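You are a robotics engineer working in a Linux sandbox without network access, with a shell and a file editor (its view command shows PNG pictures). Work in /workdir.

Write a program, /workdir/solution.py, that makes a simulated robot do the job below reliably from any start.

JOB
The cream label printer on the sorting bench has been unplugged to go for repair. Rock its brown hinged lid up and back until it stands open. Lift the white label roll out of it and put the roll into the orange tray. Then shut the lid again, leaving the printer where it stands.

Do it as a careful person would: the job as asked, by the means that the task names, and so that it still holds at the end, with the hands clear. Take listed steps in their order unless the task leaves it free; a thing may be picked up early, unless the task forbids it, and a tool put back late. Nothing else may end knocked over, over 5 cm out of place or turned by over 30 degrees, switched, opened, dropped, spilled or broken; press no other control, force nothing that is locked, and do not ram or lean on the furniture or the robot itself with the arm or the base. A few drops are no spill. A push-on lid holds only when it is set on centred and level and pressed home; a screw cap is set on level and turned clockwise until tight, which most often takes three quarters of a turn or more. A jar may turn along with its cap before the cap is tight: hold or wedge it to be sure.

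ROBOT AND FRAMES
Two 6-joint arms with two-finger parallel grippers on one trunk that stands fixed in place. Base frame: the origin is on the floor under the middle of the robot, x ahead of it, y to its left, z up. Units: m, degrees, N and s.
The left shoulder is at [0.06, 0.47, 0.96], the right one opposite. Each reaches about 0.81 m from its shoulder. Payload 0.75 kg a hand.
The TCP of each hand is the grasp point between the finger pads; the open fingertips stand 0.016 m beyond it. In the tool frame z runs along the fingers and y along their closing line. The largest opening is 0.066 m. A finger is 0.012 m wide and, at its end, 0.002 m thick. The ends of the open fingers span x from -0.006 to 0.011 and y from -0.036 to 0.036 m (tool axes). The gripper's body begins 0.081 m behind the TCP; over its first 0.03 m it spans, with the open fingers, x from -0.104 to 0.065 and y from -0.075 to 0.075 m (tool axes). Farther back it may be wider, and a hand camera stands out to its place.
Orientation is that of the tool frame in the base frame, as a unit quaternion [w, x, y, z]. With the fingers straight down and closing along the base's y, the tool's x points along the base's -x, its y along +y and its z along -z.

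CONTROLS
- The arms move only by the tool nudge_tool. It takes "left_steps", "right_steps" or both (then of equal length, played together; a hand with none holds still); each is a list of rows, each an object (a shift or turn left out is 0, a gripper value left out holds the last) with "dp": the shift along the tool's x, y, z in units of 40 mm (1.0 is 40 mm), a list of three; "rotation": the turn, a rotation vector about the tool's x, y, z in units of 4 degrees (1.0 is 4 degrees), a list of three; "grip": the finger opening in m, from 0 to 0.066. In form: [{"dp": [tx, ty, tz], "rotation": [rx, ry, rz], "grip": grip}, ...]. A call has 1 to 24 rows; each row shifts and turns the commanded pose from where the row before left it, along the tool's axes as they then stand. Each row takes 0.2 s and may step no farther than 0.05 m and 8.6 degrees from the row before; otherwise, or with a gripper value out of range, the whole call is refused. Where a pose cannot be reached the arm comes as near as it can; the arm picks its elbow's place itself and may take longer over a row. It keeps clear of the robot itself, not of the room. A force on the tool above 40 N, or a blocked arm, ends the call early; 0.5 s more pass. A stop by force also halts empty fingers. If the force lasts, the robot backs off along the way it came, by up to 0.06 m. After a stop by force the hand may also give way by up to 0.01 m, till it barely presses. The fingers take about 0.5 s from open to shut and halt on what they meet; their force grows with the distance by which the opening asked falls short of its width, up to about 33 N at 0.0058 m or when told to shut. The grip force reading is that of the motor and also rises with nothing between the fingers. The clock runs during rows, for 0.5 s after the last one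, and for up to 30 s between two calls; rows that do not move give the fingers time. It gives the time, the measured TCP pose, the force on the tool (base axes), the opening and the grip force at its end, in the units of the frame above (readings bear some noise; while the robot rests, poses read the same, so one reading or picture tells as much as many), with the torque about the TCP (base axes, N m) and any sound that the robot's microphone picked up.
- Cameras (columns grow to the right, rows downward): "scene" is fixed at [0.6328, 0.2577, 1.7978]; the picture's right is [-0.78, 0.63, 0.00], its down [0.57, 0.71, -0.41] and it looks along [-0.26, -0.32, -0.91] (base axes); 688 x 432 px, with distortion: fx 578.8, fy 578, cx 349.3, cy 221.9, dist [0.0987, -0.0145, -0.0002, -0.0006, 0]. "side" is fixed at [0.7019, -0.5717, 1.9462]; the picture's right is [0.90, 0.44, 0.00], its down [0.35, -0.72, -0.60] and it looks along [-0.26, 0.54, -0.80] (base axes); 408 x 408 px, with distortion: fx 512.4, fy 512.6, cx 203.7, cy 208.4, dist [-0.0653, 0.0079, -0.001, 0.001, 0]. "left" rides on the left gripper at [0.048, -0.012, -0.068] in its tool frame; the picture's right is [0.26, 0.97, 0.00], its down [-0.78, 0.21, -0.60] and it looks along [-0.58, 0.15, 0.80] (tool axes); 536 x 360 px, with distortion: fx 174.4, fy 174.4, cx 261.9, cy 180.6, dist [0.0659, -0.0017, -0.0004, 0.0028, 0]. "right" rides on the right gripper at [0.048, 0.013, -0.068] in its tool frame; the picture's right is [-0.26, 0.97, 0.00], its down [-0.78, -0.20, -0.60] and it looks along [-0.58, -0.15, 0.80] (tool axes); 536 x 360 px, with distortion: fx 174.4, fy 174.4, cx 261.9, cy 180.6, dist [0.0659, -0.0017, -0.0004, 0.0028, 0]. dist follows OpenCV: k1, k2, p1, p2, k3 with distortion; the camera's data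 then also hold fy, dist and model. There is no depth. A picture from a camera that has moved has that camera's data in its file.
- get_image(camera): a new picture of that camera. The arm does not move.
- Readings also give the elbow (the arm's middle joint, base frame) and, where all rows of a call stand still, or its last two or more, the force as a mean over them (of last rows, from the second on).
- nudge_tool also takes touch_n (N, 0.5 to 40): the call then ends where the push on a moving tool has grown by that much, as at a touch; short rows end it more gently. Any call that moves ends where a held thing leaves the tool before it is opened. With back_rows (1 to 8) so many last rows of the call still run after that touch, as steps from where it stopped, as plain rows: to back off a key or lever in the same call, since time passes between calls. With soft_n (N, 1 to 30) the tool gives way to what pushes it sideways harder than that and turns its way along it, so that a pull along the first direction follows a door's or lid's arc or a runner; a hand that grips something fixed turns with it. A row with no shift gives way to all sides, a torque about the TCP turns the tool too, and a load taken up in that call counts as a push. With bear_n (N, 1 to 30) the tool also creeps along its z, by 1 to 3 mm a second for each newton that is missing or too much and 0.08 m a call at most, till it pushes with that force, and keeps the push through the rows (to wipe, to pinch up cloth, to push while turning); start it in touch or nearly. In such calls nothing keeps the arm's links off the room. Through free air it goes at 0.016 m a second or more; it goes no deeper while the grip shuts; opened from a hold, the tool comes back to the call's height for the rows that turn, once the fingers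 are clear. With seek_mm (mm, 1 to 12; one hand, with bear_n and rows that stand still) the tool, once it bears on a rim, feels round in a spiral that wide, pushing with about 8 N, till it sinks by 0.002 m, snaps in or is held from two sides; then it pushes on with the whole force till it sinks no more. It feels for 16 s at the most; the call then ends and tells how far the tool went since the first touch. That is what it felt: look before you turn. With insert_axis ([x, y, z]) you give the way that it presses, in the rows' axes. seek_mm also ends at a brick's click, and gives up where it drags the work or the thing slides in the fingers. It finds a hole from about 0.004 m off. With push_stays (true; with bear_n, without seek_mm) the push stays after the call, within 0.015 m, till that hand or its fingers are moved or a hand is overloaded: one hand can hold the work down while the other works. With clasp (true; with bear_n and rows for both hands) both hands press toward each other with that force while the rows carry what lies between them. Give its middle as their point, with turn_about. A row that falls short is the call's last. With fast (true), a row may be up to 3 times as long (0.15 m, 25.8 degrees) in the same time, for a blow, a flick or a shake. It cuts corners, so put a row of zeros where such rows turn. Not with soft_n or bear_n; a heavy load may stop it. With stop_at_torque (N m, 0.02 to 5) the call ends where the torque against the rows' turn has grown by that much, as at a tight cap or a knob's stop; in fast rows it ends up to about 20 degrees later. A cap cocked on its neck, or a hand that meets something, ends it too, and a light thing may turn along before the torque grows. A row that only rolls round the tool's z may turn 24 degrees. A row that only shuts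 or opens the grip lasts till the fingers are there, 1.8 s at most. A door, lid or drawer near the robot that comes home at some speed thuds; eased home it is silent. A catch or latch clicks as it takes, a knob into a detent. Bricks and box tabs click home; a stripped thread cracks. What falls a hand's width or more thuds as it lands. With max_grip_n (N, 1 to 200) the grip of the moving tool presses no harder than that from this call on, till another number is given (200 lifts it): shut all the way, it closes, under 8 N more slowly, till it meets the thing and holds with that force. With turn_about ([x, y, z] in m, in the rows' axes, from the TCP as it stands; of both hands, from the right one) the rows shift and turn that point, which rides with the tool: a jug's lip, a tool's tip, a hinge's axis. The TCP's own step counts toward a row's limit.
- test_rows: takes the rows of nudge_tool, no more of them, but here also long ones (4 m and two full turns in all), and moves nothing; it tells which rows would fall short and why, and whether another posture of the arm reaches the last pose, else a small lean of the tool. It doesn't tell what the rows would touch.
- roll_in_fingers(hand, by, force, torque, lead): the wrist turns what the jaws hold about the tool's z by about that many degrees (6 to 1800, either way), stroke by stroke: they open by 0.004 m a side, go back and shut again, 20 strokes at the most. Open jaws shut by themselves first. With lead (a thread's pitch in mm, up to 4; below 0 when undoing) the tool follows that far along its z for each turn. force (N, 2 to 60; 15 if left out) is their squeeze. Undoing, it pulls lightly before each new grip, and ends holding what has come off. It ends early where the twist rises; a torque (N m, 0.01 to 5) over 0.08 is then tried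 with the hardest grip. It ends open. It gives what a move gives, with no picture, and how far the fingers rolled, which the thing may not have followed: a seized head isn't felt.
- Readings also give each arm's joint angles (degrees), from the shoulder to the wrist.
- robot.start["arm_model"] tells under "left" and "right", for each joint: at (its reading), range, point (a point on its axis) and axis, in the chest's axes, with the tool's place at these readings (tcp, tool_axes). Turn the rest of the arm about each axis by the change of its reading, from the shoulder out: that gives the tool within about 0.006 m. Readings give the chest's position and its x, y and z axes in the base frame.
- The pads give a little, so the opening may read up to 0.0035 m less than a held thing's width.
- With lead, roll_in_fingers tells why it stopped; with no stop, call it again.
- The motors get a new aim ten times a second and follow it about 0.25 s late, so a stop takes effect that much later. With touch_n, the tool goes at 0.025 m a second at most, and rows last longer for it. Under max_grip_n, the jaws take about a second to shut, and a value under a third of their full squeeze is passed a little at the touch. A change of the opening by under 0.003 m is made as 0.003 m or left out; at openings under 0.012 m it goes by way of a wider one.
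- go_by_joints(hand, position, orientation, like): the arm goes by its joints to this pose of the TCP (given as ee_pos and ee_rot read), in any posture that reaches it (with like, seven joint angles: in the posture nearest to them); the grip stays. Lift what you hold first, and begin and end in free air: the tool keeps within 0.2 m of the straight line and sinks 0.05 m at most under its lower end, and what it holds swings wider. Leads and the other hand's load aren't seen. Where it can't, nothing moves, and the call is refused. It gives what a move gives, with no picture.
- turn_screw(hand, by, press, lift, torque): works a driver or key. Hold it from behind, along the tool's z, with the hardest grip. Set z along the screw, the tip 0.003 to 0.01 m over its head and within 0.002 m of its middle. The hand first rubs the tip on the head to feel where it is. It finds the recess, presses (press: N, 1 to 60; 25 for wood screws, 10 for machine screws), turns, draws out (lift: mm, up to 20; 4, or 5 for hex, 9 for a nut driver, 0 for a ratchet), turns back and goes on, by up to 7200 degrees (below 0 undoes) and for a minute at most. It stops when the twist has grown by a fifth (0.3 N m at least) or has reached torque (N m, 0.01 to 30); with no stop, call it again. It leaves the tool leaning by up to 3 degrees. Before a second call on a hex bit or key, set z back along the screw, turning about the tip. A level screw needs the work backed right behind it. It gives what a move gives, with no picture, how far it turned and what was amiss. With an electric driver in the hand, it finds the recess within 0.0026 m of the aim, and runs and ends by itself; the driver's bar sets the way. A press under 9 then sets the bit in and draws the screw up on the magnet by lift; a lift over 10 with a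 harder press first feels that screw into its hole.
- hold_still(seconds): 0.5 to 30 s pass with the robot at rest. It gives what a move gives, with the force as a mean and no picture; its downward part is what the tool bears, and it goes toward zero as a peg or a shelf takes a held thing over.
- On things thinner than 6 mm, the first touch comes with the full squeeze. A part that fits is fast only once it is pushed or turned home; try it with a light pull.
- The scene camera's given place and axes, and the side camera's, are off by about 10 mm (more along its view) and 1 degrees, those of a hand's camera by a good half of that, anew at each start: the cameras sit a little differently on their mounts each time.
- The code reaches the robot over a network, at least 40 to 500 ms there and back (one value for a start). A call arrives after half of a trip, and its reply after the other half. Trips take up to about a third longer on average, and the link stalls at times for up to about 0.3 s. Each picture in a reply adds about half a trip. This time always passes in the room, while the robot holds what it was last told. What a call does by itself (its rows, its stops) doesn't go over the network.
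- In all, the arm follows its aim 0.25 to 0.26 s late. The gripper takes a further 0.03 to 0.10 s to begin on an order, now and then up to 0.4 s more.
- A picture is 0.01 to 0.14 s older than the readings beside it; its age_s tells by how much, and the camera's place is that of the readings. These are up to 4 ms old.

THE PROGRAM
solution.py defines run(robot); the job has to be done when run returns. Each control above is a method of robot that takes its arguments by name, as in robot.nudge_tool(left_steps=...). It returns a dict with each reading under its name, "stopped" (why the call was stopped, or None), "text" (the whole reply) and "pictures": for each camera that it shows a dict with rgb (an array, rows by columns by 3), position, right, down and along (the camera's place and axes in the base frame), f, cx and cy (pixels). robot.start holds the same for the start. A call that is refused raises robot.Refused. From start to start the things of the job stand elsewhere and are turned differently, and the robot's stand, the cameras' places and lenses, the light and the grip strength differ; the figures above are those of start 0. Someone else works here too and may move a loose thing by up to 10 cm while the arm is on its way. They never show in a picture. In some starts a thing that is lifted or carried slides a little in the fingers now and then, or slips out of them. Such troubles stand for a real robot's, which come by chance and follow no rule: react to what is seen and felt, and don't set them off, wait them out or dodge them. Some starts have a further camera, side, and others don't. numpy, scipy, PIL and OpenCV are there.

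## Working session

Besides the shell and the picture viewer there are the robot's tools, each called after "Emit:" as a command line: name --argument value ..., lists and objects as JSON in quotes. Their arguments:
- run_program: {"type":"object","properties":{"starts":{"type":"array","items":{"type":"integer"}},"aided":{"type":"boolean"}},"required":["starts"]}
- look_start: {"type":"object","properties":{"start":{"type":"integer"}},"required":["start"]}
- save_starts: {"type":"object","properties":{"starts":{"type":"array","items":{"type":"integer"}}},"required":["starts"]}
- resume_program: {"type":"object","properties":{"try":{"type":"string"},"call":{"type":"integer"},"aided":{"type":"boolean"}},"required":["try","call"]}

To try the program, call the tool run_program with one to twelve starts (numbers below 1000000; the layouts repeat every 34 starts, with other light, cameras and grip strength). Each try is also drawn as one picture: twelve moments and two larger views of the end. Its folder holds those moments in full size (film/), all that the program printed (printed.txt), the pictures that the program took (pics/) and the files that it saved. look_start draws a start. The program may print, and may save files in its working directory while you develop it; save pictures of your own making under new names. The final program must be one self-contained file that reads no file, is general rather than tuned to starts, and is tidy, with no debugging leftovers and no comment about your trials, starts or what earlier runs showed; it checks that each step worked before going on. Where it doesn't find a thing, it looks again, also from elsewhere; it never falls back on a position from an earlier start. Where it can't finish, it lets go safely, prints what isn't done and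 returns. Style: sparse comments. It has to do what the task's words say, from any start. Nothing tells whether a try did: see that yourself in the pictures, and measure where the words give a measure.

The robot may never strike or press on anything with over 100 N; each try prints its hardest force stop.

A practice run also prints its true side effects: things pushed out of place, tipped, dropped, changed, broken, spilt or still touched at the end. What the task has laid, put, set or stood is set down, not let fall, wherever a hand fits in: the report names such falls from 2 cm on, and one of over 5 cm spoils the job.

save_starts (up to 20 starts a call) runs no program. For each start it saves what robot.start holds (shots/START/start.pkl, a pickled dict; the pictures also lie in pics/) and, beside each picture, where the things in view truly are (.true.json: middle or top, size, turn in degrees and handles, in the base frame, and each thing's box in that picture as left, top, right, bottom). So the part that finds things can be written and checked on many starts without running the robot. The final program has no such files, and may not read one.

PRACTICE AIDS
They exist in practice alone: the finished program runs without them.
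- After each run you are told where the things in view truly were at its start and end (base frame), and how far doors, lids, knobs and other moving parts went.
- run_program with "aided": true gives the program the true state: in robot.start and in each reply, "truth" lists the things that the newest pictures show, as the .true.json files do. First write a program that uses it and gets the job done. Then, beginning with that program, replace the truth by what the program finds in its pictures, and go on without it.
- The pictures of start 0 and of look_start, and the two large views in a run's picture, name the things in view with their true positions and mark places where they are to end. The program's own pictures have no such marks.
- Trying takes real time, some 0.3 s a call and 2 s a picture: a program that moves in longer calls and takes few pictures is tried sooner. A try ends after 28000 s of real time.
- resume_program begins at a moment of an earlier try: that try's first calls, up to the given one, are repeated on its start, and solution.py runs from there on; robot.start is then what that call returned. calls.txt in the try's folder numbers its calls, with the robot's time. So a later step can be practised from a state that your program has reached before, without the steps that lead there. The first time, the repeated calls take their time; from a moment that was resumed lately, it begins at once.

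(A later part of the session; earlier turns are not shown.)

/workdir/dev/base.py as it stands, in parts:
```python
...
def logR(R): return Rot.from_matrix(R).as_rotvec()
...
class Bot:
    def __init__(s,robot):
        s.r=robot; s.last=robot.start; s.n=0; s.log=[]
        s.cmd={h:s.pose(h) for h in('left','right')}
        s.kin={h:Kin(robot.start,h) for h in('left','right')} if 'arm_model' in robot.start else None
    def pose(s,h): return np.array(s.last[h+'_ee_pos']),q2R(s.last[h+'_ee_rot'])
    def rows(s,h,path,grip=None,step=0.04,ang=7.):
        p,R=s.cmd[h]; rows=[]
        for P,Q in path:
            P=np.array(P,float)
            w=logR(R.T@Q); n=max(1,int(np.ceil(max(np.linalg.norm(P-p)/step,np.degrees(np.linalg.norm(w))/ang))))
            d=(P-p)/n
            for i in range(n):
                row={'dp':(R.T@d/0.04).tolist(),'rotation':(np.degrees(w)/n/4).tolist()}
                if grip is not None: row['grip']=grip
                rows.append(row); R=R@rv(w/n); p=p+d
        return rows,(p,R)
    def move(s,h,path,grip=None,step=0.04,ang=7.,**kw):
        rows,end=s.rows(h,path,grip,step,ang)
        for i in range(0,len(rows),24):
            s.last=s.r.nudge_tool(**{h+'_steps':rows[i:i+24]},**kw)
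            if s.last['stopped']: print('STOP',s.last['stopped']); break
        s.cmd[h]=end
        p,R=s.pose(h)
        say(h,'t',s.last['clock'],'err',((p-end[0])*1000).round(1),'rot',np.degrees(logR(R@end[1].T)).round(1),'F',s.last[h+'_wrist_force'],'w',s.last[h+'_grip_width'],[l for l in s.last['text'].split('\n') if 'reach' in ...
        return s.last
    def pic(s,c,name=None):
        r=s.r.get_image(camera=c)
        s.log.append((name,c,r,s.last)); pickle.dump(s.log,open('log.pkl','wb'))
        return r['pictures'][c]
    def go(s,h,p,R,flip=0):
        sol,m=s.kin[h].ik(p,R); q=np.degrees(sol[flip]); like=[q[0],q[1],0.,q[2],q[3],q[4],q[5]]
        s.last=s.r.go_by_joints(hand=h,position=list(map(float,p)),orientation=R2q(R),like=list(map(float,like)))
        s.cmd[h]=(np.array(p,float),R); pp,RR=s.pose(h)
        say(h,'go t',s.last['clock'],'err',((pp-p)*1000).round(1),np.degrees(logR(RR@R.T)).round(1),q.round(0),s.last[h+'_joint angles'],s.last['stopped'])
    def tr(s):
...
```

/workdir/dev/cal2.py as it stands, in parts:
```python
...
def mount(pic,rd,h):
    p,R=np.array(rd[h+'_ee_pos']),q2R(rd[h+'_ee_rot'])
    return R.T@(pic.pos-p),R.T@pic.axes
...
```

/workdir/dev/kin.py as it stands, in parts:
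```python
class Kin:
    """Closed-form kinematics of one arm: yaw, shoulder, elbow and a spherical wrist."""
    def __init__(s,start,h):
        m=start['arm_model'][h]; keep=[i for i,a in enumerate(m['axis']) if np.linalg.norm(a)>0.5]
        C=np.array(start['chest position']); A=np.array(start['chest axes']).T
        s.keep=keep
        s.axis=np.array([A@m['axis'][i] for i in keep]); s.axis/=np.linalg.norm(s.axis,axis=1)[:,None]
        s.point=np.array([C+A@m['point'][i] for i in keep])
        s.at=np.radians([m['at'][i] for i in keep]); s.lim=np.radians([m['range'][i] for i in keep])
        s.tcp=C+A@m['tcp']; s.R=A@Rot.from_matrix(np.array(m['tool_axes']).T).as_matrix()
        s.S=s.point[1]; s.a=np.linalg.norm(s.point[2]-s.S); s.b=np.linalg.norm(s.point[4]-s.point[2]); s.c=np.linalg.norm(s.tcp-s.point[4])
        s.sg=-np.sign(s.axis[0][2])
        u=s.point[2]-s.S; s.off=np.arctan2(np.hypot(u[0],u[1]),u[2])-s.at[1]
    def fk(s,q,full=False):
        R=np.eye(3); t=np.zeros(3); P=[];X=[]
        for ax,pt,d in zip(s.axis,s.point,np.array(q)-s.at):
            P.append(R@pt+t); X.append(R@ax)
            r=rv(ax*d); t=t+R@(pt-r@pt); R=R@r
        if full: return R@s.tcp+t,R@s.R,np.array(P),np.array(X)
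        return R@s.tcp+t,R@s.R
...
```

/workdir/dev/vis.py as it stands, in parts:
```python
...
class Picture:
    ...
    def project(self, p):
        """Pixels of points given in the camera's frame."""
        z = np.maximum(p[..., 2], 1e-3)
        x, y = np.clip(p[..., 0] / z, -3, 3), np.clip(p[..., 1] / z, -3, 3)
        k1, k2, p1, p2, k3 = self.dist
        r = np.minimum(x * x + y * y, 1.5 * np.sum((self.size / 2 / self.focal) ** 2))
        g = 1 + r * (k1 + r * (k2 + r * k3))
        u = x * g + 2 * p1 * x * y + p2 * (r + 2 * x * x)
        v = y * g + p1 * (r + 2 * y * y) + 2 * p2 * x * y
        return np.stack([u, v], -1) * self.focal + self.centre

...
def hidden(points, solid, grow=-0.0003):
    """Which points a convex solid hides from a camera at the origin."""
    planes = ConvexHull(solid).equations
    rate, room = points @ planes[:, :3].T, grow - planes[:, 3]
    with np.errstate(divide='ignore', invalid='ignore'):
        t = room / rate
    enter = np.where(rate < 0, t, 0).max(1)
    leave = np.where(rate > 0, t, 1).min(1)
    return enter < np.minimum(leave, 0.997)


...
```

Emit:
run_program --starts '[0]'

```text
start 0: the program ran to its end; ended at 221 s after 110 calls; force stops 0; side effects: none; picture: runs/007_start0/film.png
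truly, at the start (base frame, m): printer lid middle [0.562, -0.08, 0.981], turned to -0.0 degrees (shut 0.0, open 95.0); lost property tray middle [0.529, 0.181, 0.875], turned 169.0 degrees; print button middle [0.484, -0.125, 0.954], slid to -0.0 (shut 0.0, open 0.004); printer switch middle [0.483, -0.035, 0.954], turned to -0.0 degrees (shut 0.0, open 18.0); label dial middle [0.462, -0.047, 0.901], turned to 0.0 degrees (shut 0.0, open 180.0); label printer middle [0.508, -0.08, 0.905], turned -90.0 degrees
truly, at the end (base frame, m): printer lid middle [0.562, -0.08, 0.981], turned to -0.0 degrees (shut 0.0, open 95.0); lost property tray middle [0.529, 0.181, 0.875], turned 169.0 degrees; print button middle [0.484, -0.125, 0.954], slid to -0.0 (shut 0.0, open 0.004); printer switch middle [0.483, -0.035, 0.954], turned to -0.0 degrees (shut 0.0, open 18.0); label printer middle [0.508, -0.08, 0.905], turned -90.0 degrees; peg jaw middle [0.664, -0.256, 0.869], turned to -0.0 degrees (shut 0.0, open 14.0); clothes peg middle [0.66, -0.264, 0.869], turned -180.0 degrees; peg jaw middle [0.664, -0.276, 0.869], turned to -0.0 degrees (shut 0.0, open 14.0); clothes peg middle [0.66, -0.284, 0.869], turned -180.0 degrees; peg jaw middle [0.664, -0.296, 0.869], turned to -0.0 degrees (shut 0.0, open 14.0); clothes peg middle [0.66, -0.304, 0.869], turned -180.0 degrees; peg tub middle [0.68, -0.29, 0.885], turned -90.0 degrees; peg jaw middle [0.664, -0.316, 0.869], turned to -0.0 degrees (shut 0.0, open 14.0); clothes peg middle [0.66, -0.324, 0.869], turned -180.0 degrees; label dial middle [0.462, -0.047, 0.901], turned to 0.0 degrees (shut 0.0, open 180.0); label printer cord middle [0.703, -0.057, 0.867]
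truly, parts that move: printer lid turns from 0 (shut) to 95 (open) degrees: -0 at the start, -0 to -0 on the way, -0 at the end; print button slides from 0 (shut) to 4 (open) mm: -0 at the start, -0 to -0 on the way, -0 at the end; printer switch turns from 0 (shut) to 18 (open) degrees: -0 at the start, -0 to -0 on the way, -0 at the end; label dial turns from 0 (shut) to 180 (open) degrees: 0 at the start, 0 to 0 on the way, 0 at the end; peg jaw turns from 0 (shut) to 14 (open) degrees: -0 at the start, -0 to -0 on the way, -0 at the end; peg jaw turns from 0 (shut) to 14 (open) degrees: -0 at the start, -0 to -0 on the way, -0 at the end; peg jaw turns from 0 (shut) to 14 (open) degrees: -0 at the start, -0 to -0 on the way, -0 at the end; tester button slides from 0 (shut) to 4 (open) mm: -0 at the start, -0 to -0 on the way, -0 at the end
```

```bash
cd /workdir; python3 - <<'E'
import pickle,numpy as np,glob
np.set_printoptions(precision=2,suppress=True,linewidth=200,formatter={'float':lambda x:'%6.2f'%x})
O=pickle.load(open(sorted(glob.glob('runs/*/out.pkl'))[-1],'rb'))
prev=O[0]
for i,o in enumerate(O[:62]):
    if o[0]=='step' and i%2 and i>14: continue
    print(o[0],'%5.1f'%o[1],'e',o[4]-o[2],'dq',o[4]-(O[0][4] if i<38 else prev[4]))
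    prev=o
E
```

```text
go   2.0 e [  0.10   0.37  -0.20   0.85   0.62   0.15] dq [  0.00   0.00   0.00   0.00   0.00   0.00]
hold   4.8 e [  0.10   0.67  -0.20   0.35   0.62  -0.15] dq [  0.00   0.30   0.00  -0.50   0.00  -0.30]
hold   7.5 e [  0.10   0.77  -0.20   0.35   0.62  -0.15] dq [  0.00   0.40   0.00  -0.50   0.00  -0.30]
hold  10.3 e [  0.10   0.77  -0.30   0.25   0.62  -0.15] dq [  0.00   0.40  -0.10  -0.60   0.00  -0.30]
step  11.3 e [ -0.08   0.49   0.17  -0.00   0.25  -0.13] dq [  0.00   0.40   0.70  -0.60  -0.10   0.10]
step  12.3 e [ -0.16   0.29   0.27  -0.00  -0.15   0.07] dq [  0.10   0.50   1.10  -0.30  -0.20   0.60]
step  13.3 e [ -0.24   0.09   0.77  -0.00  -0.35   0.07] dq [  0.20   0.60   1.90   0.00  -0.10   0.90]
step  14.3 e [ -0.22   0.39   0.47   0.50   0.15  -0.23] dq [  0.40   1.20   1.90   0.80   0.70   0.90]
step  15.3 e [ -0.20   0.19   0.37   0.20  -0.15  -0.13] dq [  0.60   1.30   2.10   0.80   0.70   1.30]
step  16.3 e [ -0.28   0.29   0.17   0.40  -0.25  -0.33] dq [  0.70   1.70   2.20   1.30   0.90   1.40]
step  17.3 e [ -0.26   0.19   0.27   0.10  -0.45  -0.43] dq [  0.90   1.90   2.60   1.30   1.00   1.60]
step  18.3 e [ -0.14   0.29  -0.03   0.20  -0.05  -0.23] dq [  1.20   2.30   2.60   1.70   1.70   2.10]
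step  19.3 e [  0.04   0.79  -0.03   0.50   0.75  -0.13] dq [  1.20   2.50   2.30   1.70   2.20   1.90]
step  20.5 e [  0.02   1.09   0.37   0.40   0.05  -0.23] dq [  1.00   2.50   2.40   1.30   1.20   1.50]
step  21.7 e [  0.10   1.39  -0.03   0.70   0.55  -0.53] dq [  0.90   2.50   1.70   1.30   1.40   0.90]
step  23.7 e [  0.06   1.99  -0.03   0.50   0.55  -0.13] dq [  0.50   2.50   1.10   0.50   0.80   0.70]
step  25.7 e [  0.02   2.49   0.17   0.70   0.55  -0.43] dq [  0.10   2.40   0.70   0.10   0.20  -0.20]
step  27.7 e [  0.08   2.69   0.67   0.20   0.26   0.16] dq [ -0.20   2.00   0.60  -1.00  -0.70  -0.20]
step  29.6 e [  0.14   2.59   0.97   0.50   0.16  -0.14] dq [ -0.50   1.30   0.30  -1.30  -1.40  -1.10]
step  31.6 e [  0.10   2.79   0.77   0.60   0.46  -0.04] dq [ -0.90   0.90  -0.50  -1.80  -1.70  -1.60]
step  33.6 e [ -0.10   2.49   0.07   0.30   0.16  -0.34] dq [ -1.10   0.60  -1.20  -2.10  -2.00  -1.90]
step  35.6 e [ -0.16   1.79   0.57   0.40  -0.14  -0.24] dq [ -0.80   0.50  -0.10  -1.40  -1.70  -1.20]
step  37.6 e [ -0.12   1.19   0.07   0.30   0.36  -0.34] dq [ -0.40   0.50   0.00  -0.90  -0.60  -0.70]
step  39.6 e [ -0.18   0.59   0.07   0.20  -0.05  -0.23] dq [ -0.10   0.50   0.60  -0.40  -0.40   0.00]
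hold  44.4 e [  0.04   0.39   0.97   0.10  -0.25   0.17] dq [  0.30   0.60   1.80  -0.20  -0.30   0.70]
hold  48.2 e [  0.04   0.39   0.97   0.10  -0.25   0.17] dq [  0.30   0.60   1.80  -0.20  -0.30   0.70]
hold  52.0 e [  0.04   0.49   0.97   0.10  -0.25   0.17] dq [  0.30   0.70   1.80  -0.20  -0.30   0.70]
hold  55.7 e [  0.04   0.49   0.97   0.10  -0.25   0.17] dq [  0.30   0.70   1.80  -0.20  -0.30   0.70]
far  57.7 e [ -0.15   2.64  -0.59   1.05   0.56  -1.02] dq [ -8.10 -18.30  37.60  -8.80 -20.40  11.00]
hold  60.0 e [ -0.25   2.34  -0.19   0.95   0.36  -0.92] dq [ -0.10  -0.30   0.40  -0.10  -0.20   0.10]
far  62.0 e [  0.22   0.44   0.49  -0.20   0.58   0.31] dq [ -2.00  11.90 -28.20  21.30  -5.80 -32.90]
hold  64.2 e [  0.22   0.64   0.19  -0.20   0.58   0.31] dq [  0.00   0.20  -0.30   0.00   0.00   0.00]
far  66.6 e [  0.27   2.55  -0.46   0.04   0.39  -0.10] dq [ -8.70 -13.40  16.00  -2.00   9.90   6.50]
hold  68.9 e [  0.07   2.25   0.04   0.24   0.39  -0.20] dq [ -0.20  -0.30   0.50   0.20   0.00  -0.10]
far  72.3 e [ -0.30  -0.00   1.09   0.15  -0.10  -0.00] dq [ 27.30  12.90 -23.30   1.30  25.60   7.60]
hold  74.6 e [ -0.20   0.20   0.79   0.15   0.10  -0.00] dq [  0.10   0.20  -0.30   0.00   0.20   0.00]
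far  77.4 e [  0.58   2.02  -0.43  -0.55   0.80   0.57] dq [-15.10 -39.70  54.50   7.90 -30.60 -18.00]
hold  79.7 e [  0.48   1.82  -0.13  -0.45   0.70   0.47] dq [ -0.10  -0.20   0.30   0.10  -0.10  -0.10]
far  82.8 e [ -0.20  -0.96   3.39  -0.01  -1.29   0.70] dq [ 11.40  45.00 -65.30  -3.10  20.30   2.00]
hold  85.1 e [ -0.20  -0.66   2.99  -0.01  -1.19   0.70] dq [  0.00   0.30  -0.40   0.00   0.10   0.00]
far  87.7 e [  0.17   2.66  -0.00  -0.48   0.14   0.39] dq [-19.50 -13.20  34.30  15.30 -20.30 -17.90]
hold  90.0 e [  0.07   2.56   0.10  -0.18   0.14   0.09] dq [ -0.10  -0.10   0.10   0.30   0.00  -0.30]
far  92.0 e [ -0.38   1.97   1.11   0.03  -0.02  -0.03] dq [  6.40  -6.70  -4.90   3.80  18.20  -4.10]
hold  94.3 e [ -0.38   1.87   1.01   0.13   0.18  -0.03] dq [  0.00  -0.10  -0.10   0.10   0.20   0.00]
far  96.4 e [  0.09  -0.28   1.23   0.34  -0.07  -0.38] dq [ -2.70   3.10  -2.10 -12.60  -0.40  19.70]
hold  98.7 e [ -0.01  -0.18   0.93   0.24   0.13  -0.38] dq [ -0.10   0.10  -0.30  -0.10   0.20   0.00]
far 100.4 e [  0.06   0.19  -0.05   0.98   0.67  -1.15] dq [ -2.70   3.60   2.70 -20.10 -16.20  18.30]
hold 102.9 e [ -0.04   0.39  -0.05   0.88   0.47  -1.15] dq [ -0.10   0.20   0.00  -0.10  -0.20   0.00]
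far 104.9 e [  0.28   0.47   0.30  -0.20   0.23   0.34] dq [ -0.60  10.50 -30.50  19.00  33.10 -17.00]
hold 107.1 e [  0.18   0.77  -0.20  -0.10   0.53   0.14] dq [ -0.10   0.30  -0.50   0.10   0.30  -0.20]
far 109.5 e [ -0.42   2.20   0.09   0.31  -0.11  -0.44] dq [ 12.60 -11.80  18.50   3.50   6.20   6.70]
hold 111.8 e [ -0.42   2.20   0.19   0.41  -0.01  -0.44] dq [  0.00   0.00   0.10   0.10   0.10   0.00]
```

```bash
cd /workdir; python3 - <<'E'
exec(open('dev/base.py').read()+open('dev/kin.py').read())
np.set_printoptions(precision=2,suppress=True,linewidth=200,formatter={'float':lambda x:'%5.1f'%x})
K=Kin(pickle.load(open('shots/0/start.pkl','rb')),'right')
O=pickle.load(open('runs/007_start0/out.pkl','rb'))
for o in O[3:37:2]:
    a,A=K.fk(np.radians(o[2])); b,B=K.fk(np.radians(o[4])); print(o[0],(b-a)*1000,np.degrees(logR(B@A.T)))
# joint error vs gravity lever and last direction
import numpy as np
rows=[(O[i-1],O[i],O[i+1]) for i in range(38,len(O)-1) if O[i][0]=='far']
for j in range(6):
    A=[];y=[];y2=[]
    for p,o,hd in rows:
        q=np.radians(o[4]); tcp,R,P,X=K.fk(q,True); com=tcp-0.1*R[:,2]
        g=np.cross(com-P[j],[0,0,-1])@X[j]
        dq=o[2][j]-p[2][j]
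        A.append([1,g,np.tanh(dq/2)]); y.append(o[4][j]-o[2][j]); y2.append(hd[4][j]-hd[2][j])
    A=np.array(A)
    for yy in(y,y2):
        c=np.linalg.lstsq(A,yy,rcond=None)[0]; print(j,[round(v,2) for v in c.tolist()],'rms',round(float(np.std(yy-A@c)),2),end=' | ')
    print(len(rows))
E
```

```text
hold [ -0.3   1.4  -7.6] [ -0.6   0.8  -0.2]
step [  1.5  -0.6  -4.7] [ -0.3   0.3  -0.1]
step [  0.6  -1.3  -8.6] [ -0.6   1.0  -0.1]
step [  1.8  -0.7  -4.7] [ -0.2   0.5   0.1]
step [  1.1  -0.2  -3.2] [ -0.2   0.3   0.1]
step [  0.1   1.9 -15.0] [ -1.1   1.3   0.2]
step [ -0.1   2.7 -21.3] [ -1.6   1.9  -0.0]
step [  1.0   5.4 -27.4] [ -1.8   2.2   0.1]
step [  3.1   4.8 -32.7] [ -2.3   2.4  -0.0]
step [  3.1   6.3 -32.1] [ -2.0   2.3   0.2]
step [  3.0   5.6 -36.6] [ -2.7   3.0   0.0]
step [  4.0   7.2 -35.3] [ -2.3   2.9  -0.1]
step [  4.7   4.7 -29.1] [ -2.1   1.8   0.1]
step [  3.6   3.2 -17.8] [ -1.2   1.1   0.2]
step [  1.6   1.8  -8.7] [ -0.8   0.5   0.1]
step [  1.2  -0.3  -9.9] [ -0.7   0.7   0.0]
hold [ -0.3   1.0 -10.7] [ -0.7   0.8   0.1]
0 [-0.02, 0.0, -0.22] rms 0.18 | 0 [-0.03, 0.0, -0.14] rms 0.18 | 36
1 [1.08, -0.06, -1.02] rms 0.6 | 1 [1.16, -0.11, -0.85] rms 0.55 | 36
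2 [2.26, -4.65, -0.54] rms 0.68 | 2 [0.41, 0.23, -0.29] rms 0.65 | 36
3 [-0.2, 10.16, -0.24] rms 0.28 | 3 [-0.14, 7.99, -0.13] rms 0.29 | 36
4 [0.24, -0.27, -0.3] rms 0.43 | 4 [0.3, 0.44, -0.16] rms 0.41 | 36
5 [0.21, -50907.83, -0.36] rms 0.36 | 5 [0.06, -17934.8, -0.26] rms 0.38 | 36
```

```bash
mkdir -p /workdir/src; cd /workdir; cat > src/a_geometry.py <<'E'
"""Opens the label printer, moves its roll into the orange tray and shuts the lid again.

Poses come from fitting the outlines of simple solid models to the pictures. One Gaussian estimate holds the
things' poses together with the errors of the arms' joints and of the cameras, so each picture also calibrates.
Hand poses are those of the middle of the fingertips, in the base frame; angles are in radians.
"""
from itertools import product

import cv2
import numpy as np
from scipy.ndimage import map_coordinates
from scipy.spatial import ConvexHull
from scipy.spatial.transform import Rotation

MM = 0.001
DEG = np.pi / 180
X, Y, Z = np.eye(3)
HANDS = ('left', 'right')


class Unfinished(Exception):
    pass


# ---------------------------------------------------------------- geometry

def unit(v):
    return v / (np.linalg.norm(v, axis=-1, keepdims=True) + 1e-12)


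def turn(vector):
    return cv2.Rodrigues(np.asarray(vector, float))[0]


def turn_between(a, b):
    """Rotation vector, in a's axes, that takes orientation a to b."""
    return Rotation.from_matrix(a.T @ b).as_rotvec()


def heading(azimuth, dip):
    return np.array([np.cos(azimuth) * np.cos(dip), np.sin(azimuth) * np.cos(dip), -np.sin(dip)])


def aim(along, camera_side):
    """Tool orientation with the fingers along one direction and the hand's camera towards another."""
    x = unit(camera_side - (camera_side @ along) * along)
    return np.stack([x, np.cross(along, x), along], 1)


def between(a, b, share):
    return a[0] + share * (b[0] - a[0]), a[1] @ turn(share * turn_between(a[1], b[1]))


def place(points, pose):
    """Points of a thing that stands upright at pose (x, y, z, yaw), in the base frame."""
    return points @ turn(pose[3] * Z).T + pose[:3]


def relative(points, pose):
    return (points - pose[:3]) @ turn(pose[3] * Z)


def grid(*axes):
    return np.array(np.meshgrid(*axes, indexing='ij')).reshape(len(axes), -1).T


def span(limit, step):
    return np.arange(-round(limit / step), round(limit / step) + 1) * step


def box(x, y, z, rounding=0.0):
    """Corner points of a box with rounded edges; limits in mm, result in m."""
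    low, high = np.array([x, y, z], float).T
    r = np.minimum(rounding, (high - low) / 2 - 0.05)
    cap = unit(grid([0., 1.], [0., 1.], [0., 1.])[1:]) if r.max() > 0 else np.zeros((1, 3))
    return np.vstack([(low + high) / 2 + s * ((high - low) / 2 - r + r * cap) for s in grid(*[[-1, 1]] * 3)]) * MM


def cylinder(centre, axis, radius, length):
    a = np.linspace(0, 2 * np.pi, 32, endpoint=False)
    rings = [np.stack([np.full(32, s * length / 2), radius * np.cos(a), radius * np.sin(a)], 1) for s in (-1, 1)]
    return (np.roll(np.vstack(rings), axis, 1) + centre) * MM


def box_distance(points, x, y, z):
    """Signed distance of points from a box whose limits are in mm."""
    low, high = np.array([x, y, z], float).T * MM
    out = np.maximum(low - points, points - high)
    return np.linalg.norm(np.maximum(out, 0), axis=-1) + np.minimum(out.max(-1), 0)


# ---------------------------------------------------------------- shapes

# Printer frame: middle of the body's top, x towards the hinge. Tray frame: middle of its underside.
BENCH = 0.86
PRINTER_HEIGHT = 91 * MM
HINGE = np.array([72, 0, 3]) * MM
LID_OPEN = 95 * DEG
ROLL_RADIUS = 30 * MM
ROLL_IN_WELL = np.array([20, 0, -1]) * MM
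TRAY_FLOOR = 3 * MM
TIP = np.array([4.2, 0, 16]) * MM

BODY = {
    'body': box([-75, 75], [-75, 75], [-85, 0], 3),
    'button': box([-69, -53], [-58.5, -31.5], [0, 7.2], 1.5),
    'display': box([-75.5, -75], [-68, -16], [-29, -13.4]),
    'plate': box([-150, -75], [-45, 45], [-83.6, -80.6]),
    'slot': box([-78.5, -75], [-40, 40], [-76.5, -71.8]),
    'dial': cylinder([-82.7, 33, -50], 0, 12.3, 15.4),
}
LID = {
    'lid': box([-29.5, 69.5], [-64.5, 64.5], [0.7, 41.6], np.array([8.5, 8.5, 2.5])),
    'tab': box([-47, -29.5], [-24.6, 24.6], [29.6, 35.1]),
}
ROLL = cylinder([0, 0, 0], 1, 30, 60)
TRAY = np.vstack([box([-85, 85], [-65, 65], [29, 30], np.array([13, 13, 0])),
                  box([-81, 81], [-61, 61], [0, 1], np.array([11, 11, 0]))])
FINGER = np.array([[9.1, 0, 16], [9.1, 1.5, 16], [-0.7, 0, 16], [-0.7, 1.5, 16],
                   [-15.3, 3.9, -25], [-15.3, 19, -25], [17.5, 0, -25], [17.5, 19, -25]]) * MM
FINGER_ROOT = np.array([[25, 4, -38], [25, 25, -38], [24, 6, -55], [24, 32, -55], [-26, 6, -55], [-26, 32, -55]]) * MM
COLOURS = {
    'body': (80, 2, 10), 'button': (45, -30, 25), 'display': (62, -5, 12), 'plate': (35, -2, -5), 'slot': (22, -2, -3),
    'dial': (27, 0, -2), 'lid': (25, 13, 22), 'tab': (45, -2, -5), 'roll': (85, 3, 6), 'tray': (58, 35, 48),
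    'bench': (68, 8, 22),
}


def on_lid(points, angle):
    return (points - HINGE) @ turn(angle * Y).T + HINGE


def fingers(width, shape):
    return [(shape + width / 2 * Y) * [1, side, 1] for side in (1, -1)]


def hand_spheres(width):
    """Spheres (x, y, z from the fingertips, radius) that cover the gripper."""
    edges = [FINGER[:4] + t * (FINGER[[6, 7, 4, 5]] - FINGER[:4]) for t in np.linspace(0, 1, 6)]
    points = np.vstack(fingers(width, np.vstack(edges + [FINGER_ROOT, FINGER_ROOT[2:] - 20 * MM * Z])))
    body = np.vstack([grid([-14, 14], span(60, 20), [-96], [17]), grid([-55, -82], [0], [-105], [27]),
                      grid([54], [-14, 14], [-76], [14]), grid([0], [0], [-125, -150, -175, -200], [38])]) * MM
    return np.vstack([np.c_[points, np.zeros(len(points))], body]) - np.r_[TIP, 0]
E
cat > src/b_vision.py <<'E'


# ---------------------------------------------------------------- vision

class Picture:
    def __init__(self, data):
        self.position = np.array(data['position'], float)
        self.axes = Rotation.from_matrix(np.array([data['right'], data['down'], data['along']], float).T).as_matrix()
        self.focal = np.array([data['f'], data.get('fy', data['f'])], float)
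        self.centre = np.array([data['cx'], data['cy']], float)
        self.dist = np.array(data.get('dist', np.zeros(5)), float)
        rgb = cv2.GaussianBlur(np.asarray(data['rgb'], np.float32)[..., :3] / 255, (0, 0), 0.7)
        self.lab = cv2.cvtColor(rgb, cv2.COLOR_RGB2Lab)
        self.size = np.array(rgb.shape[1::-1])

    def project(self, p):
        """Pixels of points given in the camera's frame."""
        z = np.maximum(p[..., 2], MM)
        x, y = np.clip(p[..., 0] / z, -9, 9), np.clip(p[..., 1] / z, -9, 9)
        k1, k2, p1, p2, k3 = self.dist
        r = np.minimum(x * x + y * y, 1.5 * np.sum((self.size / 2 / self.focal) ** 2))
        g = 1 + r * (k1 + r * (k2 + r * k3))
        u = x * g + 2 * p1 * x * y + p2 * (r + 2 * x * x)
        v = y * g + p1 * (r + 2 * y * y) + 2 * p2 * x * y
        return np.stack([u, v], -1) * self.focal + self.centre

    def shows(self, uv, margin=2):
        return np.all((uv >= margin) & (uv <= self.size - 1 - margin), -1)

    def colours(self, uv):
        at = [uv[..., 1], uv[..., 0]]
        return np.stack([map_coordinates(self.lab[..., c], at, order=1, mode='nearest') for c in range(3)], -1)

    def pixels(self, uv):
        uv = np.clip(np.rint(uv).astype(int), 0, self.size - 1)
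        return uv[..., 1], uv[..., 0]

    def free_of(self, blockers):
        mask = np.ones(self.lab.shape[:2], np.uint8)
        for solid in blockers:
            cv2.fillPoly(mask, [cv2.convexHull(np.int32(self.project(solid[solid[:, 2] > MM])))], 0)
        return mask


def hidden(points, solid, grow=-0.3 * MM):
    """Which points a convex solid hides from a camera at the origin."""
    planes = ConvexHull(solid).equations
    rate = points @ planes[:, :3].T
    t = (grow - planes[:, 3]) / np.where(np.abs(rate) < 1e-12, 1e-12, rate)
    return np.where(rate < 0, t, 0).max(1) < np.minimum(np.where(rate >= 0, t, 1).min(1), 0.997)


def surface_samples(solids, count):
    """Points on the faces that a camera at the origin sees, with their colours and weights."""
    rng = np.random.default_rng(0)
    points, colours, weights = [], [], []
    for name, v in solids.items():
        hull = ConvexHull(v)
        faces = v[hull.simplices[hull.equations[:, 3] > 0]]
        area = np.abs(np.linalg.det(faces)) / np.linalg.norm(faces.mean(1), axis=1) ** 3
        if area.sum() <= 0:
            continue
        p = np.einsum('nk,nkd->nd', rng.dirichlet([1, 1, 1], 4 * count), rng.choice(faces, 4 * count, p=area / area.sum()))
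        for other, w in solids.items():
            if other != name:
                p = p[~hidden(p, w)]
        seen = area.sum() * len(p)
        p = p[:count]
        points += list(p)
        colours += [COLOURS[name]] * len(p)
        weights += [seen ** 0.4 / max(len(p), 1)] * len(p)
    return np.array(points), np.array(colours, np.float32), np.array(weights, np.float32)


def likeness(pic, points, colours, weights, free):
    """Correlation of the expected colours with the picture's, for each set of points in the camera's frame."""
    uv = pic.project(points)
    at = pic.pixels(uv)
    w = weights * (pic.shows(uv) & (points[..., 2] > 0.01)) * free[at]
    total = w.sum(-1, keepdims=True) + 1e-9
    a, b = (c * np.float32([1, 1.6, 1.3]) for c in (pic.lab[at], colours))
    a, b = (c - (w[..., None] * c).sum(-2, keepdims=True) / total[..., None] for c in (a, b))
    ab, aa, bb = ((w * (p * q).sum(-1)).sum(-1) / total[..., 0] for p, q in ((a, b), (a, a), (b, b)))
    return ab / np.sqrt((aa + 0.1 * bb + 10) * (bb + 10)) * np.minimum(1, 2.5 * total[..., 0] / weights.sum())


def outline_samples(pic, solids, blockers=(), spacing=3.0):
    """Visible points on the solids' outlines, by solid, as (corner, next corner, share of the way)."""
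    found = {}
    for name, v in solids.items():
        ring = cv2.convexHull(np.float32(v[:, :2] / np.maximum(v[:, 2:], MM)), returnPoints=False)[:, 0]
        uv = pic.project(v[ring])
        run = np.r_[0, np.cumsum(np.minimum(np.linalg.norm(np.roll(uv, -1, 0) - uv, axis=1), 400))]
        at = np.arange(spacing / 2, run[-1], spacing)
        k = np.searchsorted(run, at) - 1
        i, j, t = ring[k], np.roll(ring, -1)[k], ((at - run[k]) / (run[k + 1] - run[k]))[:, None]
        p = v[i] * (1 - t) + v[j] * t
        ok = pic.shows(pic.project(p), 4) & (np.minimum(v[i, 2], v[j, 2]) > 5 * MM)
        for other, w in solids.items():
            if other != name:
                ok &= ~hidden(p, w)
        for w in blockers:
            ok &= ~hidden(p, w, 1.5 * MM)
        if ok.sum() >= 3:
            found[name] = (i[ok], j[ok], t[ok])
    return found


def outline_points(solids, samples, shift=0.0):
    return np.vstack([solids[n][i] * (1 - t - shift) + solids[n][j] * (t + shift) for n, (i, j, t) in samples.items()])


def outline_normals(pic, solids, samples):
    uv = pic.project(outline_points(solids, samples))
    along = unit(pic.project(outline_points(solids, samples, 0.01)) - uv)
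    return uv, along, np.stack([along[:, 1], -along[:, 0]], 1)


def find_edges(pic, solids, samples, reach):
    """Seeks each sample's edge along its outward normal; gives the edge's pixel, the normal and a weight."""
    uv, along, normal = outline_normals(pic, solids, samples)
    s = np.arange(-reach - 3, reach + 3.1, 0.5)
    line = uv[:, None] + s[:, None] * normal[:, None]
    c = sum(pic.colours(line + k * along[:, None]) for k in (-1, 0, 1)) / 3
    step = np.linalg.norm((c[:, 8:-4] - c[:, 4:-8]) * [1, 1.5, 1.5], axis=-1)
    s, alike = s[6:-6], []
    for inner in np.split(c[:, 1:-11], np.cumsum([len(i) for i, _, _ in samples.values()])[:-1]):
        own = np.median(inner[:, :len(s) // 2].reshape(-1, 3), 0)
        alike.append(0.03 + np.exp(-0.5 * np.sum(((inner - own) / [20, 7, 8]) ** 2, -1)))
    alike = np.vstack(alike)
    peak = np.pad((step[:, 1:-1] >= step[:, :-2]) & (step[:, 1:-1] > step[:, 2:]), ((0, 0), (1, 1)))
    score = peak * np.minimum(step, 25) * alike * np.exp(-0.5 * (s / (0.7 * reach)) ** 2)
    row, k = np.arange(len(uv)), np.clip(score.argmax(1), 1, len(s) - 2)
    before, top, after = step[row, k - 1], step[row, k], step[row, k + 1]
    offset = s[k] + 0.25 * np.clip((before - after) / np.minimum(before - 2 * top + after, -1e-6), -1, 1)
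    weight = peak[row, k] * np.clip((top - 2) / 10, 0, 1) * np.minimum(alike[row, k], 1)
    return uv + offset[:, None] * normal, normal, weight


def fit_outlines(pic, model, x, mean, cov, reaches, sampler):
    """Adjusts x, from a Gaussian prior, till the outlines of the solids model(x) lie on the picture's edges.

    Gives x, its covariance and, by solid, how many outline samples found an edge and how many there were.
    """
    sigma, prior = np.sqrt(np.diag(cov)), np.linalg.inv(cov)
    information, support = prior, {}
    for reach in reaches:
        solids = model(x)
        samples = sampler(solids)
        if not samples:
            return x, cov, {}
        edge, normal, weight = find_edges(pic, solids, samples, reach)

        def miss(y):
            return np.sum((pic.project(outline_points(model(y), samples)) - edge) * normal, 1)

        r = miss(x)
        jacobian = np.stack([(miss(x + d) - r) / d.sum() for d in np.diag(1e-3 * sigma)], 1)
        dx = np.zeros(len(x))
        for scale in np.linspace(reach / 2, max(0.6, reach / 6), 5):
            w = 0.3 * weight / (1 + ((r + jacobian @ dx) / scale) ** 2) ** 2
            information = jacobian.T @ (w[:, None] * jacobian) + prior
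            dx = -np.linalg.solve(information, jacobian.T @ (w * r) + prior @ (x - mean))
        x = x + dx
        good = (np.abs(r + jacobian @ dx) < 1.2) & (weight > 0.15)
        parts = np.split(good, np.cumsum([len(i) for i, _, _ in samples.values()])[:-1])
        support = {name: (int(part.sum()), len(part)) for name, part in zip(samples, parts)}
    return x, np.linalg.inv(information), support


def supported(support, names, count, share):
    good, total = np.sum([support.get(name, (0, 0)) for name in names], 0)
    return good >= count and good >= share * total


class Belief:
    """One Gaussian over named groups of unknowns."""

    def __init__(self):
        self.slots, self.mean, self.cov = {}, np.zeros(0), np.zeros((0, 0))

    def __getitem__(self, name):
        return self.mean[self.slots[name]]

    def __contains__(self, name):
        return name in self.slots

    def set(self, name, mean, sigma):
        if name not in self.slots:
            self.slots[name] = len(self.mean) + np.arange(len(sigma))
            self.mean, self.cov = np.pad(self.mean, (0, len(sigma))), np.pad(self.cov, (0, len(sigma)))
        k = self.slots[name]
        self.mean[k], self.cov[k], self.cov[:, k] = mean, 0, 0
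        self.loosen(name, sigma)

    def loosen(self, name, sigma):
        self.cov[self.slots[name], self.slots[name]] += np.square(sigma)

    def index(self, names):
        return np.concatenate([self.slots[name] for name in names])

    def marginal(self, names):
        k = self.index(names)
        return self.mean[k], self.cov[np.ix_(k, k)]

    def unpack(self, names, x):
        return dict(zip(names, np.split(x, np.cumsum([len(self.slots[name]) for name in names])[:-1])))

    def update(self, names, mean, cov):
        old_mean, old_cov = self.marginal(names)
        gain = np.linalg.solve(old_cov, self.cov[self.index(names)]).T
        self.mean = self.mean + gain @ (mean - old_mean)
        self.cov = self.cov + gain @ (cov - old_cov) @ gain.T
        self.cov = (self.cov + self.cov.T) / 2
E
cat > src/c_arm.py <<'E'


# ---------------------------------------------------------------- arms

class Arm:
    """One arm. Its angles are: azimuth, upper arm from upright, elbow bend, forearm twist, wrist pitch, wrist roll."""

    FRICTION = np.array([0.2, 1.05, 0.35, 0.2, 0.3, 0.3]) * DEG
    PLAY = np.array([0.3, 0.4, 0.5, 1.2, 0.8, 1.2]) * DEG

    def __init__(self, robot, hand, belief):
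        self.robot, self.hand, self.belief = robot, hand, belief
        start = robot.start
        model = start['arm_model'][hand]
        self.joints = [i for i, axis in enumerate(model['axis']) if np.linalg.norm(axis) > 0.5]
        _, shoulder, elbow, _, wrist, _ = np.array(model['point'])[self.joints]
        self.shoulder = start['chest position'] + shoulder @ start['chest axes']
        self.upper, self.fore, self.palm = np.linalg.norm(np.diff([shoulder, elbow, wrist, model['tcp']], axis=0), axis=1)
        self.side = np.sign(self.shoulder[1])
        crank = np.arccos(unit(elbow - shoulder)[2]) - model['at'][self.joints[1]] * DEG
        self.signs = np.array([-self.side, 1, 1, -self.side, 1, -self.side])
        self.offsets = np.array([0, -crank, crank, 0, 0, 0])
        self.limits = np.sort((np.array(model['range'])[self.joints].T * DEG - self.offsets) * self.signs, 0)
        self.sag = np.array([0, 1.3, 0.35, 0, 0.2, 0]) * DEG
        self.drag = np.zeros(6)
        self.read(start)
        self.command = self.forward(self.angles - self.sag)
        self.seen_at = self.angles
        tcp, axes = self.tcp(self.forward(self.angles))
        pic = Picture(start['pictures'][hand])
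        self.stated_mount = self.mount = (axes.T @ (pic.position - tcp), axes.T @ pic.axes)
        self.calibrated = self.calibrate_camera(pic)
        belief.set(hand, 0, np.array([1, 0.7, 0.9, 2.5, 1.2, 2.5]) * DEG)

    @staticmethod
    def tcp(pose):
        return pose[0] - pose[1] @ TIP, pose[1]

    def links(self, q):
        swing = turn(q[0] * Z)
        elbow = self.shoulder + self.upper * swing @ turn(q[1] * Y)[:, 2]
        forearm = swing @ turn((q[1] + q[2]) * Y)
        return elbow, elbow + self.fore * forearm[:, 2], forearm @ turn(q[3] * Z) @ turn(q[4] * Y) @ turn(q[5] * Z)

    def forward(self, q):
        _, wrist, axes = self.links(q)
        return wrist + axes @ (TIP + self.palm * Z), axes

    def slack(self, pose):
        """How much farther the arm could stretch."""
        return self.upper + self.fore - np.linalg.norm(pose[0] - pose[1] @ (TIP + self.palm * Z) - self.shoulder)

    def postures(self, pose):
        w = pose[0] - pose[1] @ (TIP + self.palm * Z) - self.shoulder
        d = min(np.linalg.norm(w), self.upper + self.fore - 1e-6)
        azimuth, lean = np.arctan2(w[1], w[0]), np.arctan2(np.hypot(w[0], w[1]), w[2])
        upper = lean - np.arccos((self.upper ** 2 + d * d - self.fore ** 2) / (2 * self.upper * d))
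        fore = lean + np.arccos((self.fore ** 2 + d * d - self.upper ** 2) / (2 * self.fore * d))
        m = (turn(azimuth * Z) @ turn(fore * Y)).T @ pose[1]
        return [np.array([azimuth, upper, fore - upper, np.arctan2(k * m[1, 2], k * m[0, 2]),
                          k * np.arccos(np.clip(m[2, 2], -1, 1)), np.arctan2(k * m[2, 1], -k * m[2, 0])]) for k in (1, -1)]

    def inverse(self, pose, near):
        options = [q + 2 * np.pi * np.round((near - q) / (2 * np.pi)) for q in self.postures(pose)]
        return min(options, key=lambda q: np.abs(q - near).sum())

    def leeway(self, q):
        return min((q - self.limits[0]).min(), (self.limits[1] - q).min())

    def trace(self, poses, q):
        """The angles along a list of poses, beginning near q."""
        path = []
        for pose in poses:
            q = self.inverse(pose, q)
            path.append(q)
        return path

    def best_posture(self, poses):
        """The first pose's angles for the wrist posture that stays farthest from the joints' ends along the poses."""
        def merit(q):
            return min(min(map(self.leeway, self.trace(poses, q))), 30 * DEG) - 0.05 * np.abs(q - self.angles).sum()
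        return max(self.postures(poses[0]), key=merit)

    def within_reach(self, tip, along, camera_side, slack=8 * MM):
        """The pose asked for, with the fingers turned away from the shoulder as far as reaching it takes."""
        outward = unit(tip - self.shoulder)
        for share in np.linspace(0, 1, 41):
            pose = tip, aim(unit(along + share * (outward - along)), camera_side)
            if self.slack(pose) >= slack:
                return pose
        raise Unfinished('the printer is out of reach')

    def spheres(self, q, width):
        elbow, wrist, axes = self.links(q)
        hand = hand_spheres(width)
        points = np.vstack([hand[:, :3] @ axes.T + self.forward(q)[0], np.linspace(elbow, wrist, 7)])
        return points, np.r_[hand[:, 3], np.full(7, 35 * MM)]

    @property
    def posture(self):
        return self.angles + self.belief[self.hand]

    @property
    def pose(self):
        return self.forward(self.posture)

    def read(self, reply):
        w, x, y, z = reply[self.hand + '_ee_rot']
        axes = Rotation.from_quat([x, y, z, w]).as_matrix()
        rough = (np.array(reply[self.hand + '_joint angles'])[self.joints] * DEG - self.offsets) * self.signs
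        self.angles = self.inverse((reply[self.hand + '_ee_pos'] + axes @ TIP, axes), rough)
        self.width = reply[self.hand + '_grip_width']
        self.reply = reply

    def read_picture(self, pic):
        axes = pic.axes @ self.stated_mount[1].T
        self.angles = self.inverse((pic.position + axes @ (TIP - self.stated_mount[0]), axes), self.angles)
        moved = np.abs(self.angles - self.seen_at).sum()
        self.belief.loosen(self.hand, self.PLAY * min(1.0, 0.25 + moved))
        self.seen_at = self.angles

    def camera(self, error):
        tcp, axes = self.tcp(self.forward(self.angles + error))
        return tcp + axes @ self.mount[0], axes @ self.mount[1]

    def in_camera(self, points):
        return (points - self.mount[0]) @ self.mount[1]

    def calibrate_camera(self, pic):
        """Finds where the hand's camera really sits, from the outlines of the open fingers."""
        origin, axes = self.stated_mount

        def model(x):
            return {k: (v - origin - axes @ x[3:]) @ axes @ turn(x[:3]) for k, v in enumerate(fingers(self.width, FINGER))}

        def sampler(solids):
            samples = outline_samples(pic, solids)
            return {k: tuple(a[(s[0] < 4) | (s[1] < 4)] for a in s) for k, s in samples.items()}

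        solids = model(np.zeros(6))
        samples = sampler(solids)
        normal = outline_normals(pic, solids, samples)[2][::3]
        shifts = grid(span(14, 1), span(14, 1), span(20, 2)) * MM
        uv = pic.project(outline_points(solids, samples)[::3] - shifts[:, None])
        light = np.clip(pic.lab[..., 0], 10, 50)
        contrast = (light[pic.pixels(uv + 3 * normal)] - light[pic.pixels(uv - 3 * normal)]).mean(1)
        cov = np.diag(np.square([0.4 * DEG] * 3 + [4 * MM, 4 * MM, 7 * MM]))
        x, _, support = fit_outlines(pic, model, np.r_[0, 0, 0, shifts[contrast.argmax()]], np.zeros(6), cov,
                                     (6, 4, 3, 2), sampler)
        found = all(supported(support, [k], 30, 0.5) for k in (0, 1))
        if found:
            self.mount = origin + axes @ x[3:], axes @ turn(x[:3])
        return found

    def send(self, targets, grip=None, **options):
        """Plays commanded poses as rows; tells whether all of them ran."""
        rows = []
        for target in targets:
            a, b = self.tcp(self.command), self.tcp(target)
            rotation = turn_between(a[1], b[1])
            count = int(max(np.linalg.norm(b[0] - a[0]) / 0.045, np.linalg.norm(rotation) / (8 * DEG))) + 1
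            for k in range(count):
                shift = between(a, b, k / count)[1].T @ (b[0] - a[0]) / count
                rows.append({'dp': (shift / 0.04).tolist(), 'rotation': (rotation / count / (4 * DEG)).tolist()})
            self.command = target
        if grip is not None:
            rows = [dict(row, grip=float(g)) for row, g in zip(rows, np.broadcast_to(grip, len(rows)))]
        for k in range(0, len(rows), 24):
            self.read(self.robot.nudge_tool(**{self.hand + '_steps': rows[k:k + 24]}, **options))
            if self.reply['stopped'] or 'out of reach' in self.reply['text']:
                self.command = self.forward(self.angles - self.sag + self.FRICTION * self.drag)
                return False
        return True

    def move(self, *poses, step=12 * MM, loaded=False, **options):
        """Goes in straight lines through the poses, allowing for the joints' sag and friction."""
        path, here = [], self.pose
        for pose in poses:
            length = np.linalg.norm(pose[0] - here[0]) + 0.15 * np.linalg.norm(turn_between(here[1], pose[1]))
            count = int(length / step) + 1
            path += [between(here, pose, (k + 1) / count) for k in range(count)]
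            here = pose
        start = last = self.angles
        targets = []
        for q in self.trace(path, self.posture) - self.belief[self.hand]:
            self.drag = np.clip(self.drag + (q - last) / (0.15 * DEG), -1, 1)
            targets.append(self.forward(q - self.sag + self.FRICTION * self.drag))
            last = q
        done = self.send(targets, **options)
        if done and not loaded and abs(last[4]) > 12 * DEG:
            self.sag += np.clip(0.4 * (self.angles - last), -0.4 * DEG, 0.4 * DEG) * (np.abs(last - start) > 0.1 * DEG)
        return done

    def settle(self, pose, tolerance, tries=5):
        """Moves till the fingertips are within a tolerance, one value or one for each tool axis, of the pose."""
        for _ in range(tries):
            if self.near(pose, tolerance) or not self.move(pose):
                break
        return self.near(pose, tolerance)

    def near(self, pose, tolerance):
        tip, axes = self.pose
        return np.all(np.abs((tip - pose[0]) @ axes) < tolerance) and np.linalg.norm(turn_between(axes, pose[1])) < 3 * DEG

    def set_grip(self, width, **options):
        return self.send([self.command] * 3, grip=width, **options)

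    def swing(self, q):
        """Goes by the joints to a posture; tells whether it got there."""
        q = q - self.belief[self.hand]
        drag = np.clip((q - self.angles) / DEG, -1, 1)
        target = np.clip(q - self.sag + self.FRICTION * drag, self.limits[0] + DEG, self.limits[1] - DEG)
        tcp, axes = self.tcp(self.forward(target))
        like = np.zeros(7)
        like[self.joints] = (target * self.signs + self.offsets) / DEG
        try:
            self.read(self.robot.go_by_joints(hand=self.hand, position=tcp.tolist(), like=like.tolist(),
                                              orientation=np.roll(Rotation.from_matrix(axes).as_quat(), 1).tolist()))
        except self.robot.Refused:
            return False
        self.drag = drag
        self.command = self.forward(self.angles - self.sag if self.reply['stopped'] else target)
        return not self.reply['stopped']
E
cat > dev/chk_kin.py <<'E'
import pickle,types
exec(''.join(open(f'src/{f}').read() for f in('a_geometry.py','b_vision.py','c_arm.py')))
np.set_printoptions(precision=1,suppress=True,linewidth=200)
s=pickle.load(open('shots/0/start.pkl','rb')); rob=types.SimpleNamespace(start=s); B=Belief()
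A={h:Arm(rob,h,B) for h in HANDS}
for h in HANDS: print(A[h].calibrated,(A[h].mount[0]-A[h].stated_mount[0])@A[h].stated_mount[1]*1e3,A[h].angles/DEG,A[h].limits/DEG)
a=A['right']
for P in([.545,-.18,.951,0],[.545,-.08,.951,0],[.545,-.02,.951,0],[.595,-.13,.951,0],[.595,-.03,.951,0]):
    P=np.array(P); print(P*1000)
    for side in(Y,-Y):
        ps=[a.within_reach(place(on_lid(np.array([-35,0,26])*MM,f*DEG),P),heading(5*DEG,np.interp(f,[0,30,95],[15,10,25])*DEG),side) for f in range(0,96,19)]
        q=a.trace(ps,a.best_posture(ps)); print(' open',np.array(q)[[0,3,5]].round(3)[:,2:].ravel()/DEG,np.arctan2(ps[-1][1][1,2],ps[-1][1][0,2])//DEG,-np.arcsin(ps[-1][1][2,2])//DEG)
    ps=[a.within_reach(place(on_lid(np.array([-10,-48,np.interp(f,[0,50,95],[45,50,70])])*MM,f*DEG),P),heading(np.interp(f,[0,95],[65,80])*DEG,np.interp(f,[0,95],[40,5])*DEG),-turn(f*DEG*Y)@Z) for f in range(95,-1,-19)]
    q=a.trace(ps,a.best_posture(ps)); print(' shut',np.array(q)[[0,1,3,5]][:,2:].ravel()/DEG,[(int(np.arctan2(p[1][1,2],p[1][0,2])/DEG),int(-np.arcsin(p[1][2,2])/DEG)) for p in ps])
E
python3 dev/chk_kin.py
```

```text
True [-3.3  3.8  4.7] [-59.6  26.9  34.9  -0.1 118.9 -59.6] [[-175.   -92.8   -9.2 -175.  -105.  -175. ]
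 [ 175.    81.2  166.8  175.   126.   175. ]]
True [-1.1 -0.2 -5. ] [ 60.   33.7  24.1   0.1 122.7  59.9] [[-175.   -92.8   -9.2 -175.  -105.  -175. ]
 [ 175.    81.2  166.8  175.   126.   175. ]]
[ 545. -180.  951.    0.]
 open [105.1  66.9 -45.6  46.2  86.9  84.9 -34.2  19.   64.  121.1 -31.2 -19.8] 4.0 24.0
 open [ 103.7 -111.8   46.    45.1   85.6  -94.    35.    18.    62.6  -58.6   32.2  -19.9] 4.0 24.0
 shut [ 21.3  85.9  74.3   2.9  41.   79.6  72.2 -20.3  69.8  68.   60.3 -56.   83.1  53.   49.  -80.4] [(77, 4), (77, 11), (74, 18), (71, 25), (68, 32), (65, 39)]
[545. -80. 951.   0.]
 open [ 85.   81.2 -50.   32.9  66.4  97.2 -42.9   7.   38.2 127.1 -44.5 -26.2] 4.0 24.0
 open [ 83.1 -97.7  50.4  31.8  64.3 -81.8  43.7   6.   35.1 -52.2  45.9 -27.2] 4.0 24.0
 shut [ 19.3  86.5  61.    4.3  32.   78.   63.1 -13.8  62.3  65.7  50.9 -47.4  73.9  46.8  41.8 -66.2] [(74, 3), (77, 11), (74, 18), (71, 25), (68, 32), (65, 39)]
[545. -20. 951.   0.]
 open [ 69.7  88.8 -52.7  23.9  48.6 104.5 -48.4  -2.1  20.1 128.8 -46.4 -30.4] 9.0 21.0
 open [ 67.4 -90.1  53.2  22.5  45.7 -74.4  49.3  -3.6  21.7 -52.9  43.8 -28.6] 10.0 19.0
 shut [ 20.3  88.9  48.8   3.1  20.9  74.7  57.6  -6.6  53.9  61.6  46.8 -39.6  64.9  40.4  39.9 -55.7] [(68, 2), (76, 11), (74, 18), (71, 25), (68, 32), (65, 39)]
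[ 595. -130.  951.    0.]
 open [ 87.4  73.5 -42.7  36.7  66.6  96.  -34.8   5.7  34.2 134.1 -40.  -35.5] 4.0 24.0
 open [  85.8 -105.2   43.2   35.4   64.9  -82.9   35.7    4.6   31.3  -45.5   41.5  -36.1] 4.0 24.0
 shut [ 18.9  89.4  52.7   3.3  22.3  78.5  61.3 -11.6  49.   63.2  59.5 -45.   65.2  47.6  49.7 -70.3] [(62, 1), (69, 9), (74, 18), (71, 25), (68, 32), (65, 39)]
[595. -30. 951.   0.]
 open [ 63.5  88.8 -47.7  20.3  37.  110.1 -45.4 -10.9  19.7 127.3 -29.7 -31.3] 16.0 13.0
 open [ 61.1 -90.   48.2  18.8  33.4 -68.6  46.5 -12.8  21.3 -56.2  27.  -28.2] 18.0 11.0
 shut [ 18.7  96.2  30.9  -0.1  22.2  80.8  42.6 -12.1  33.9  56.5  54.  -32.   50.8  39.   46.8 -54.7] [(52, 0), (62, 6), (70, 17), (71, 25), (68, 32), (65, 39)]
```

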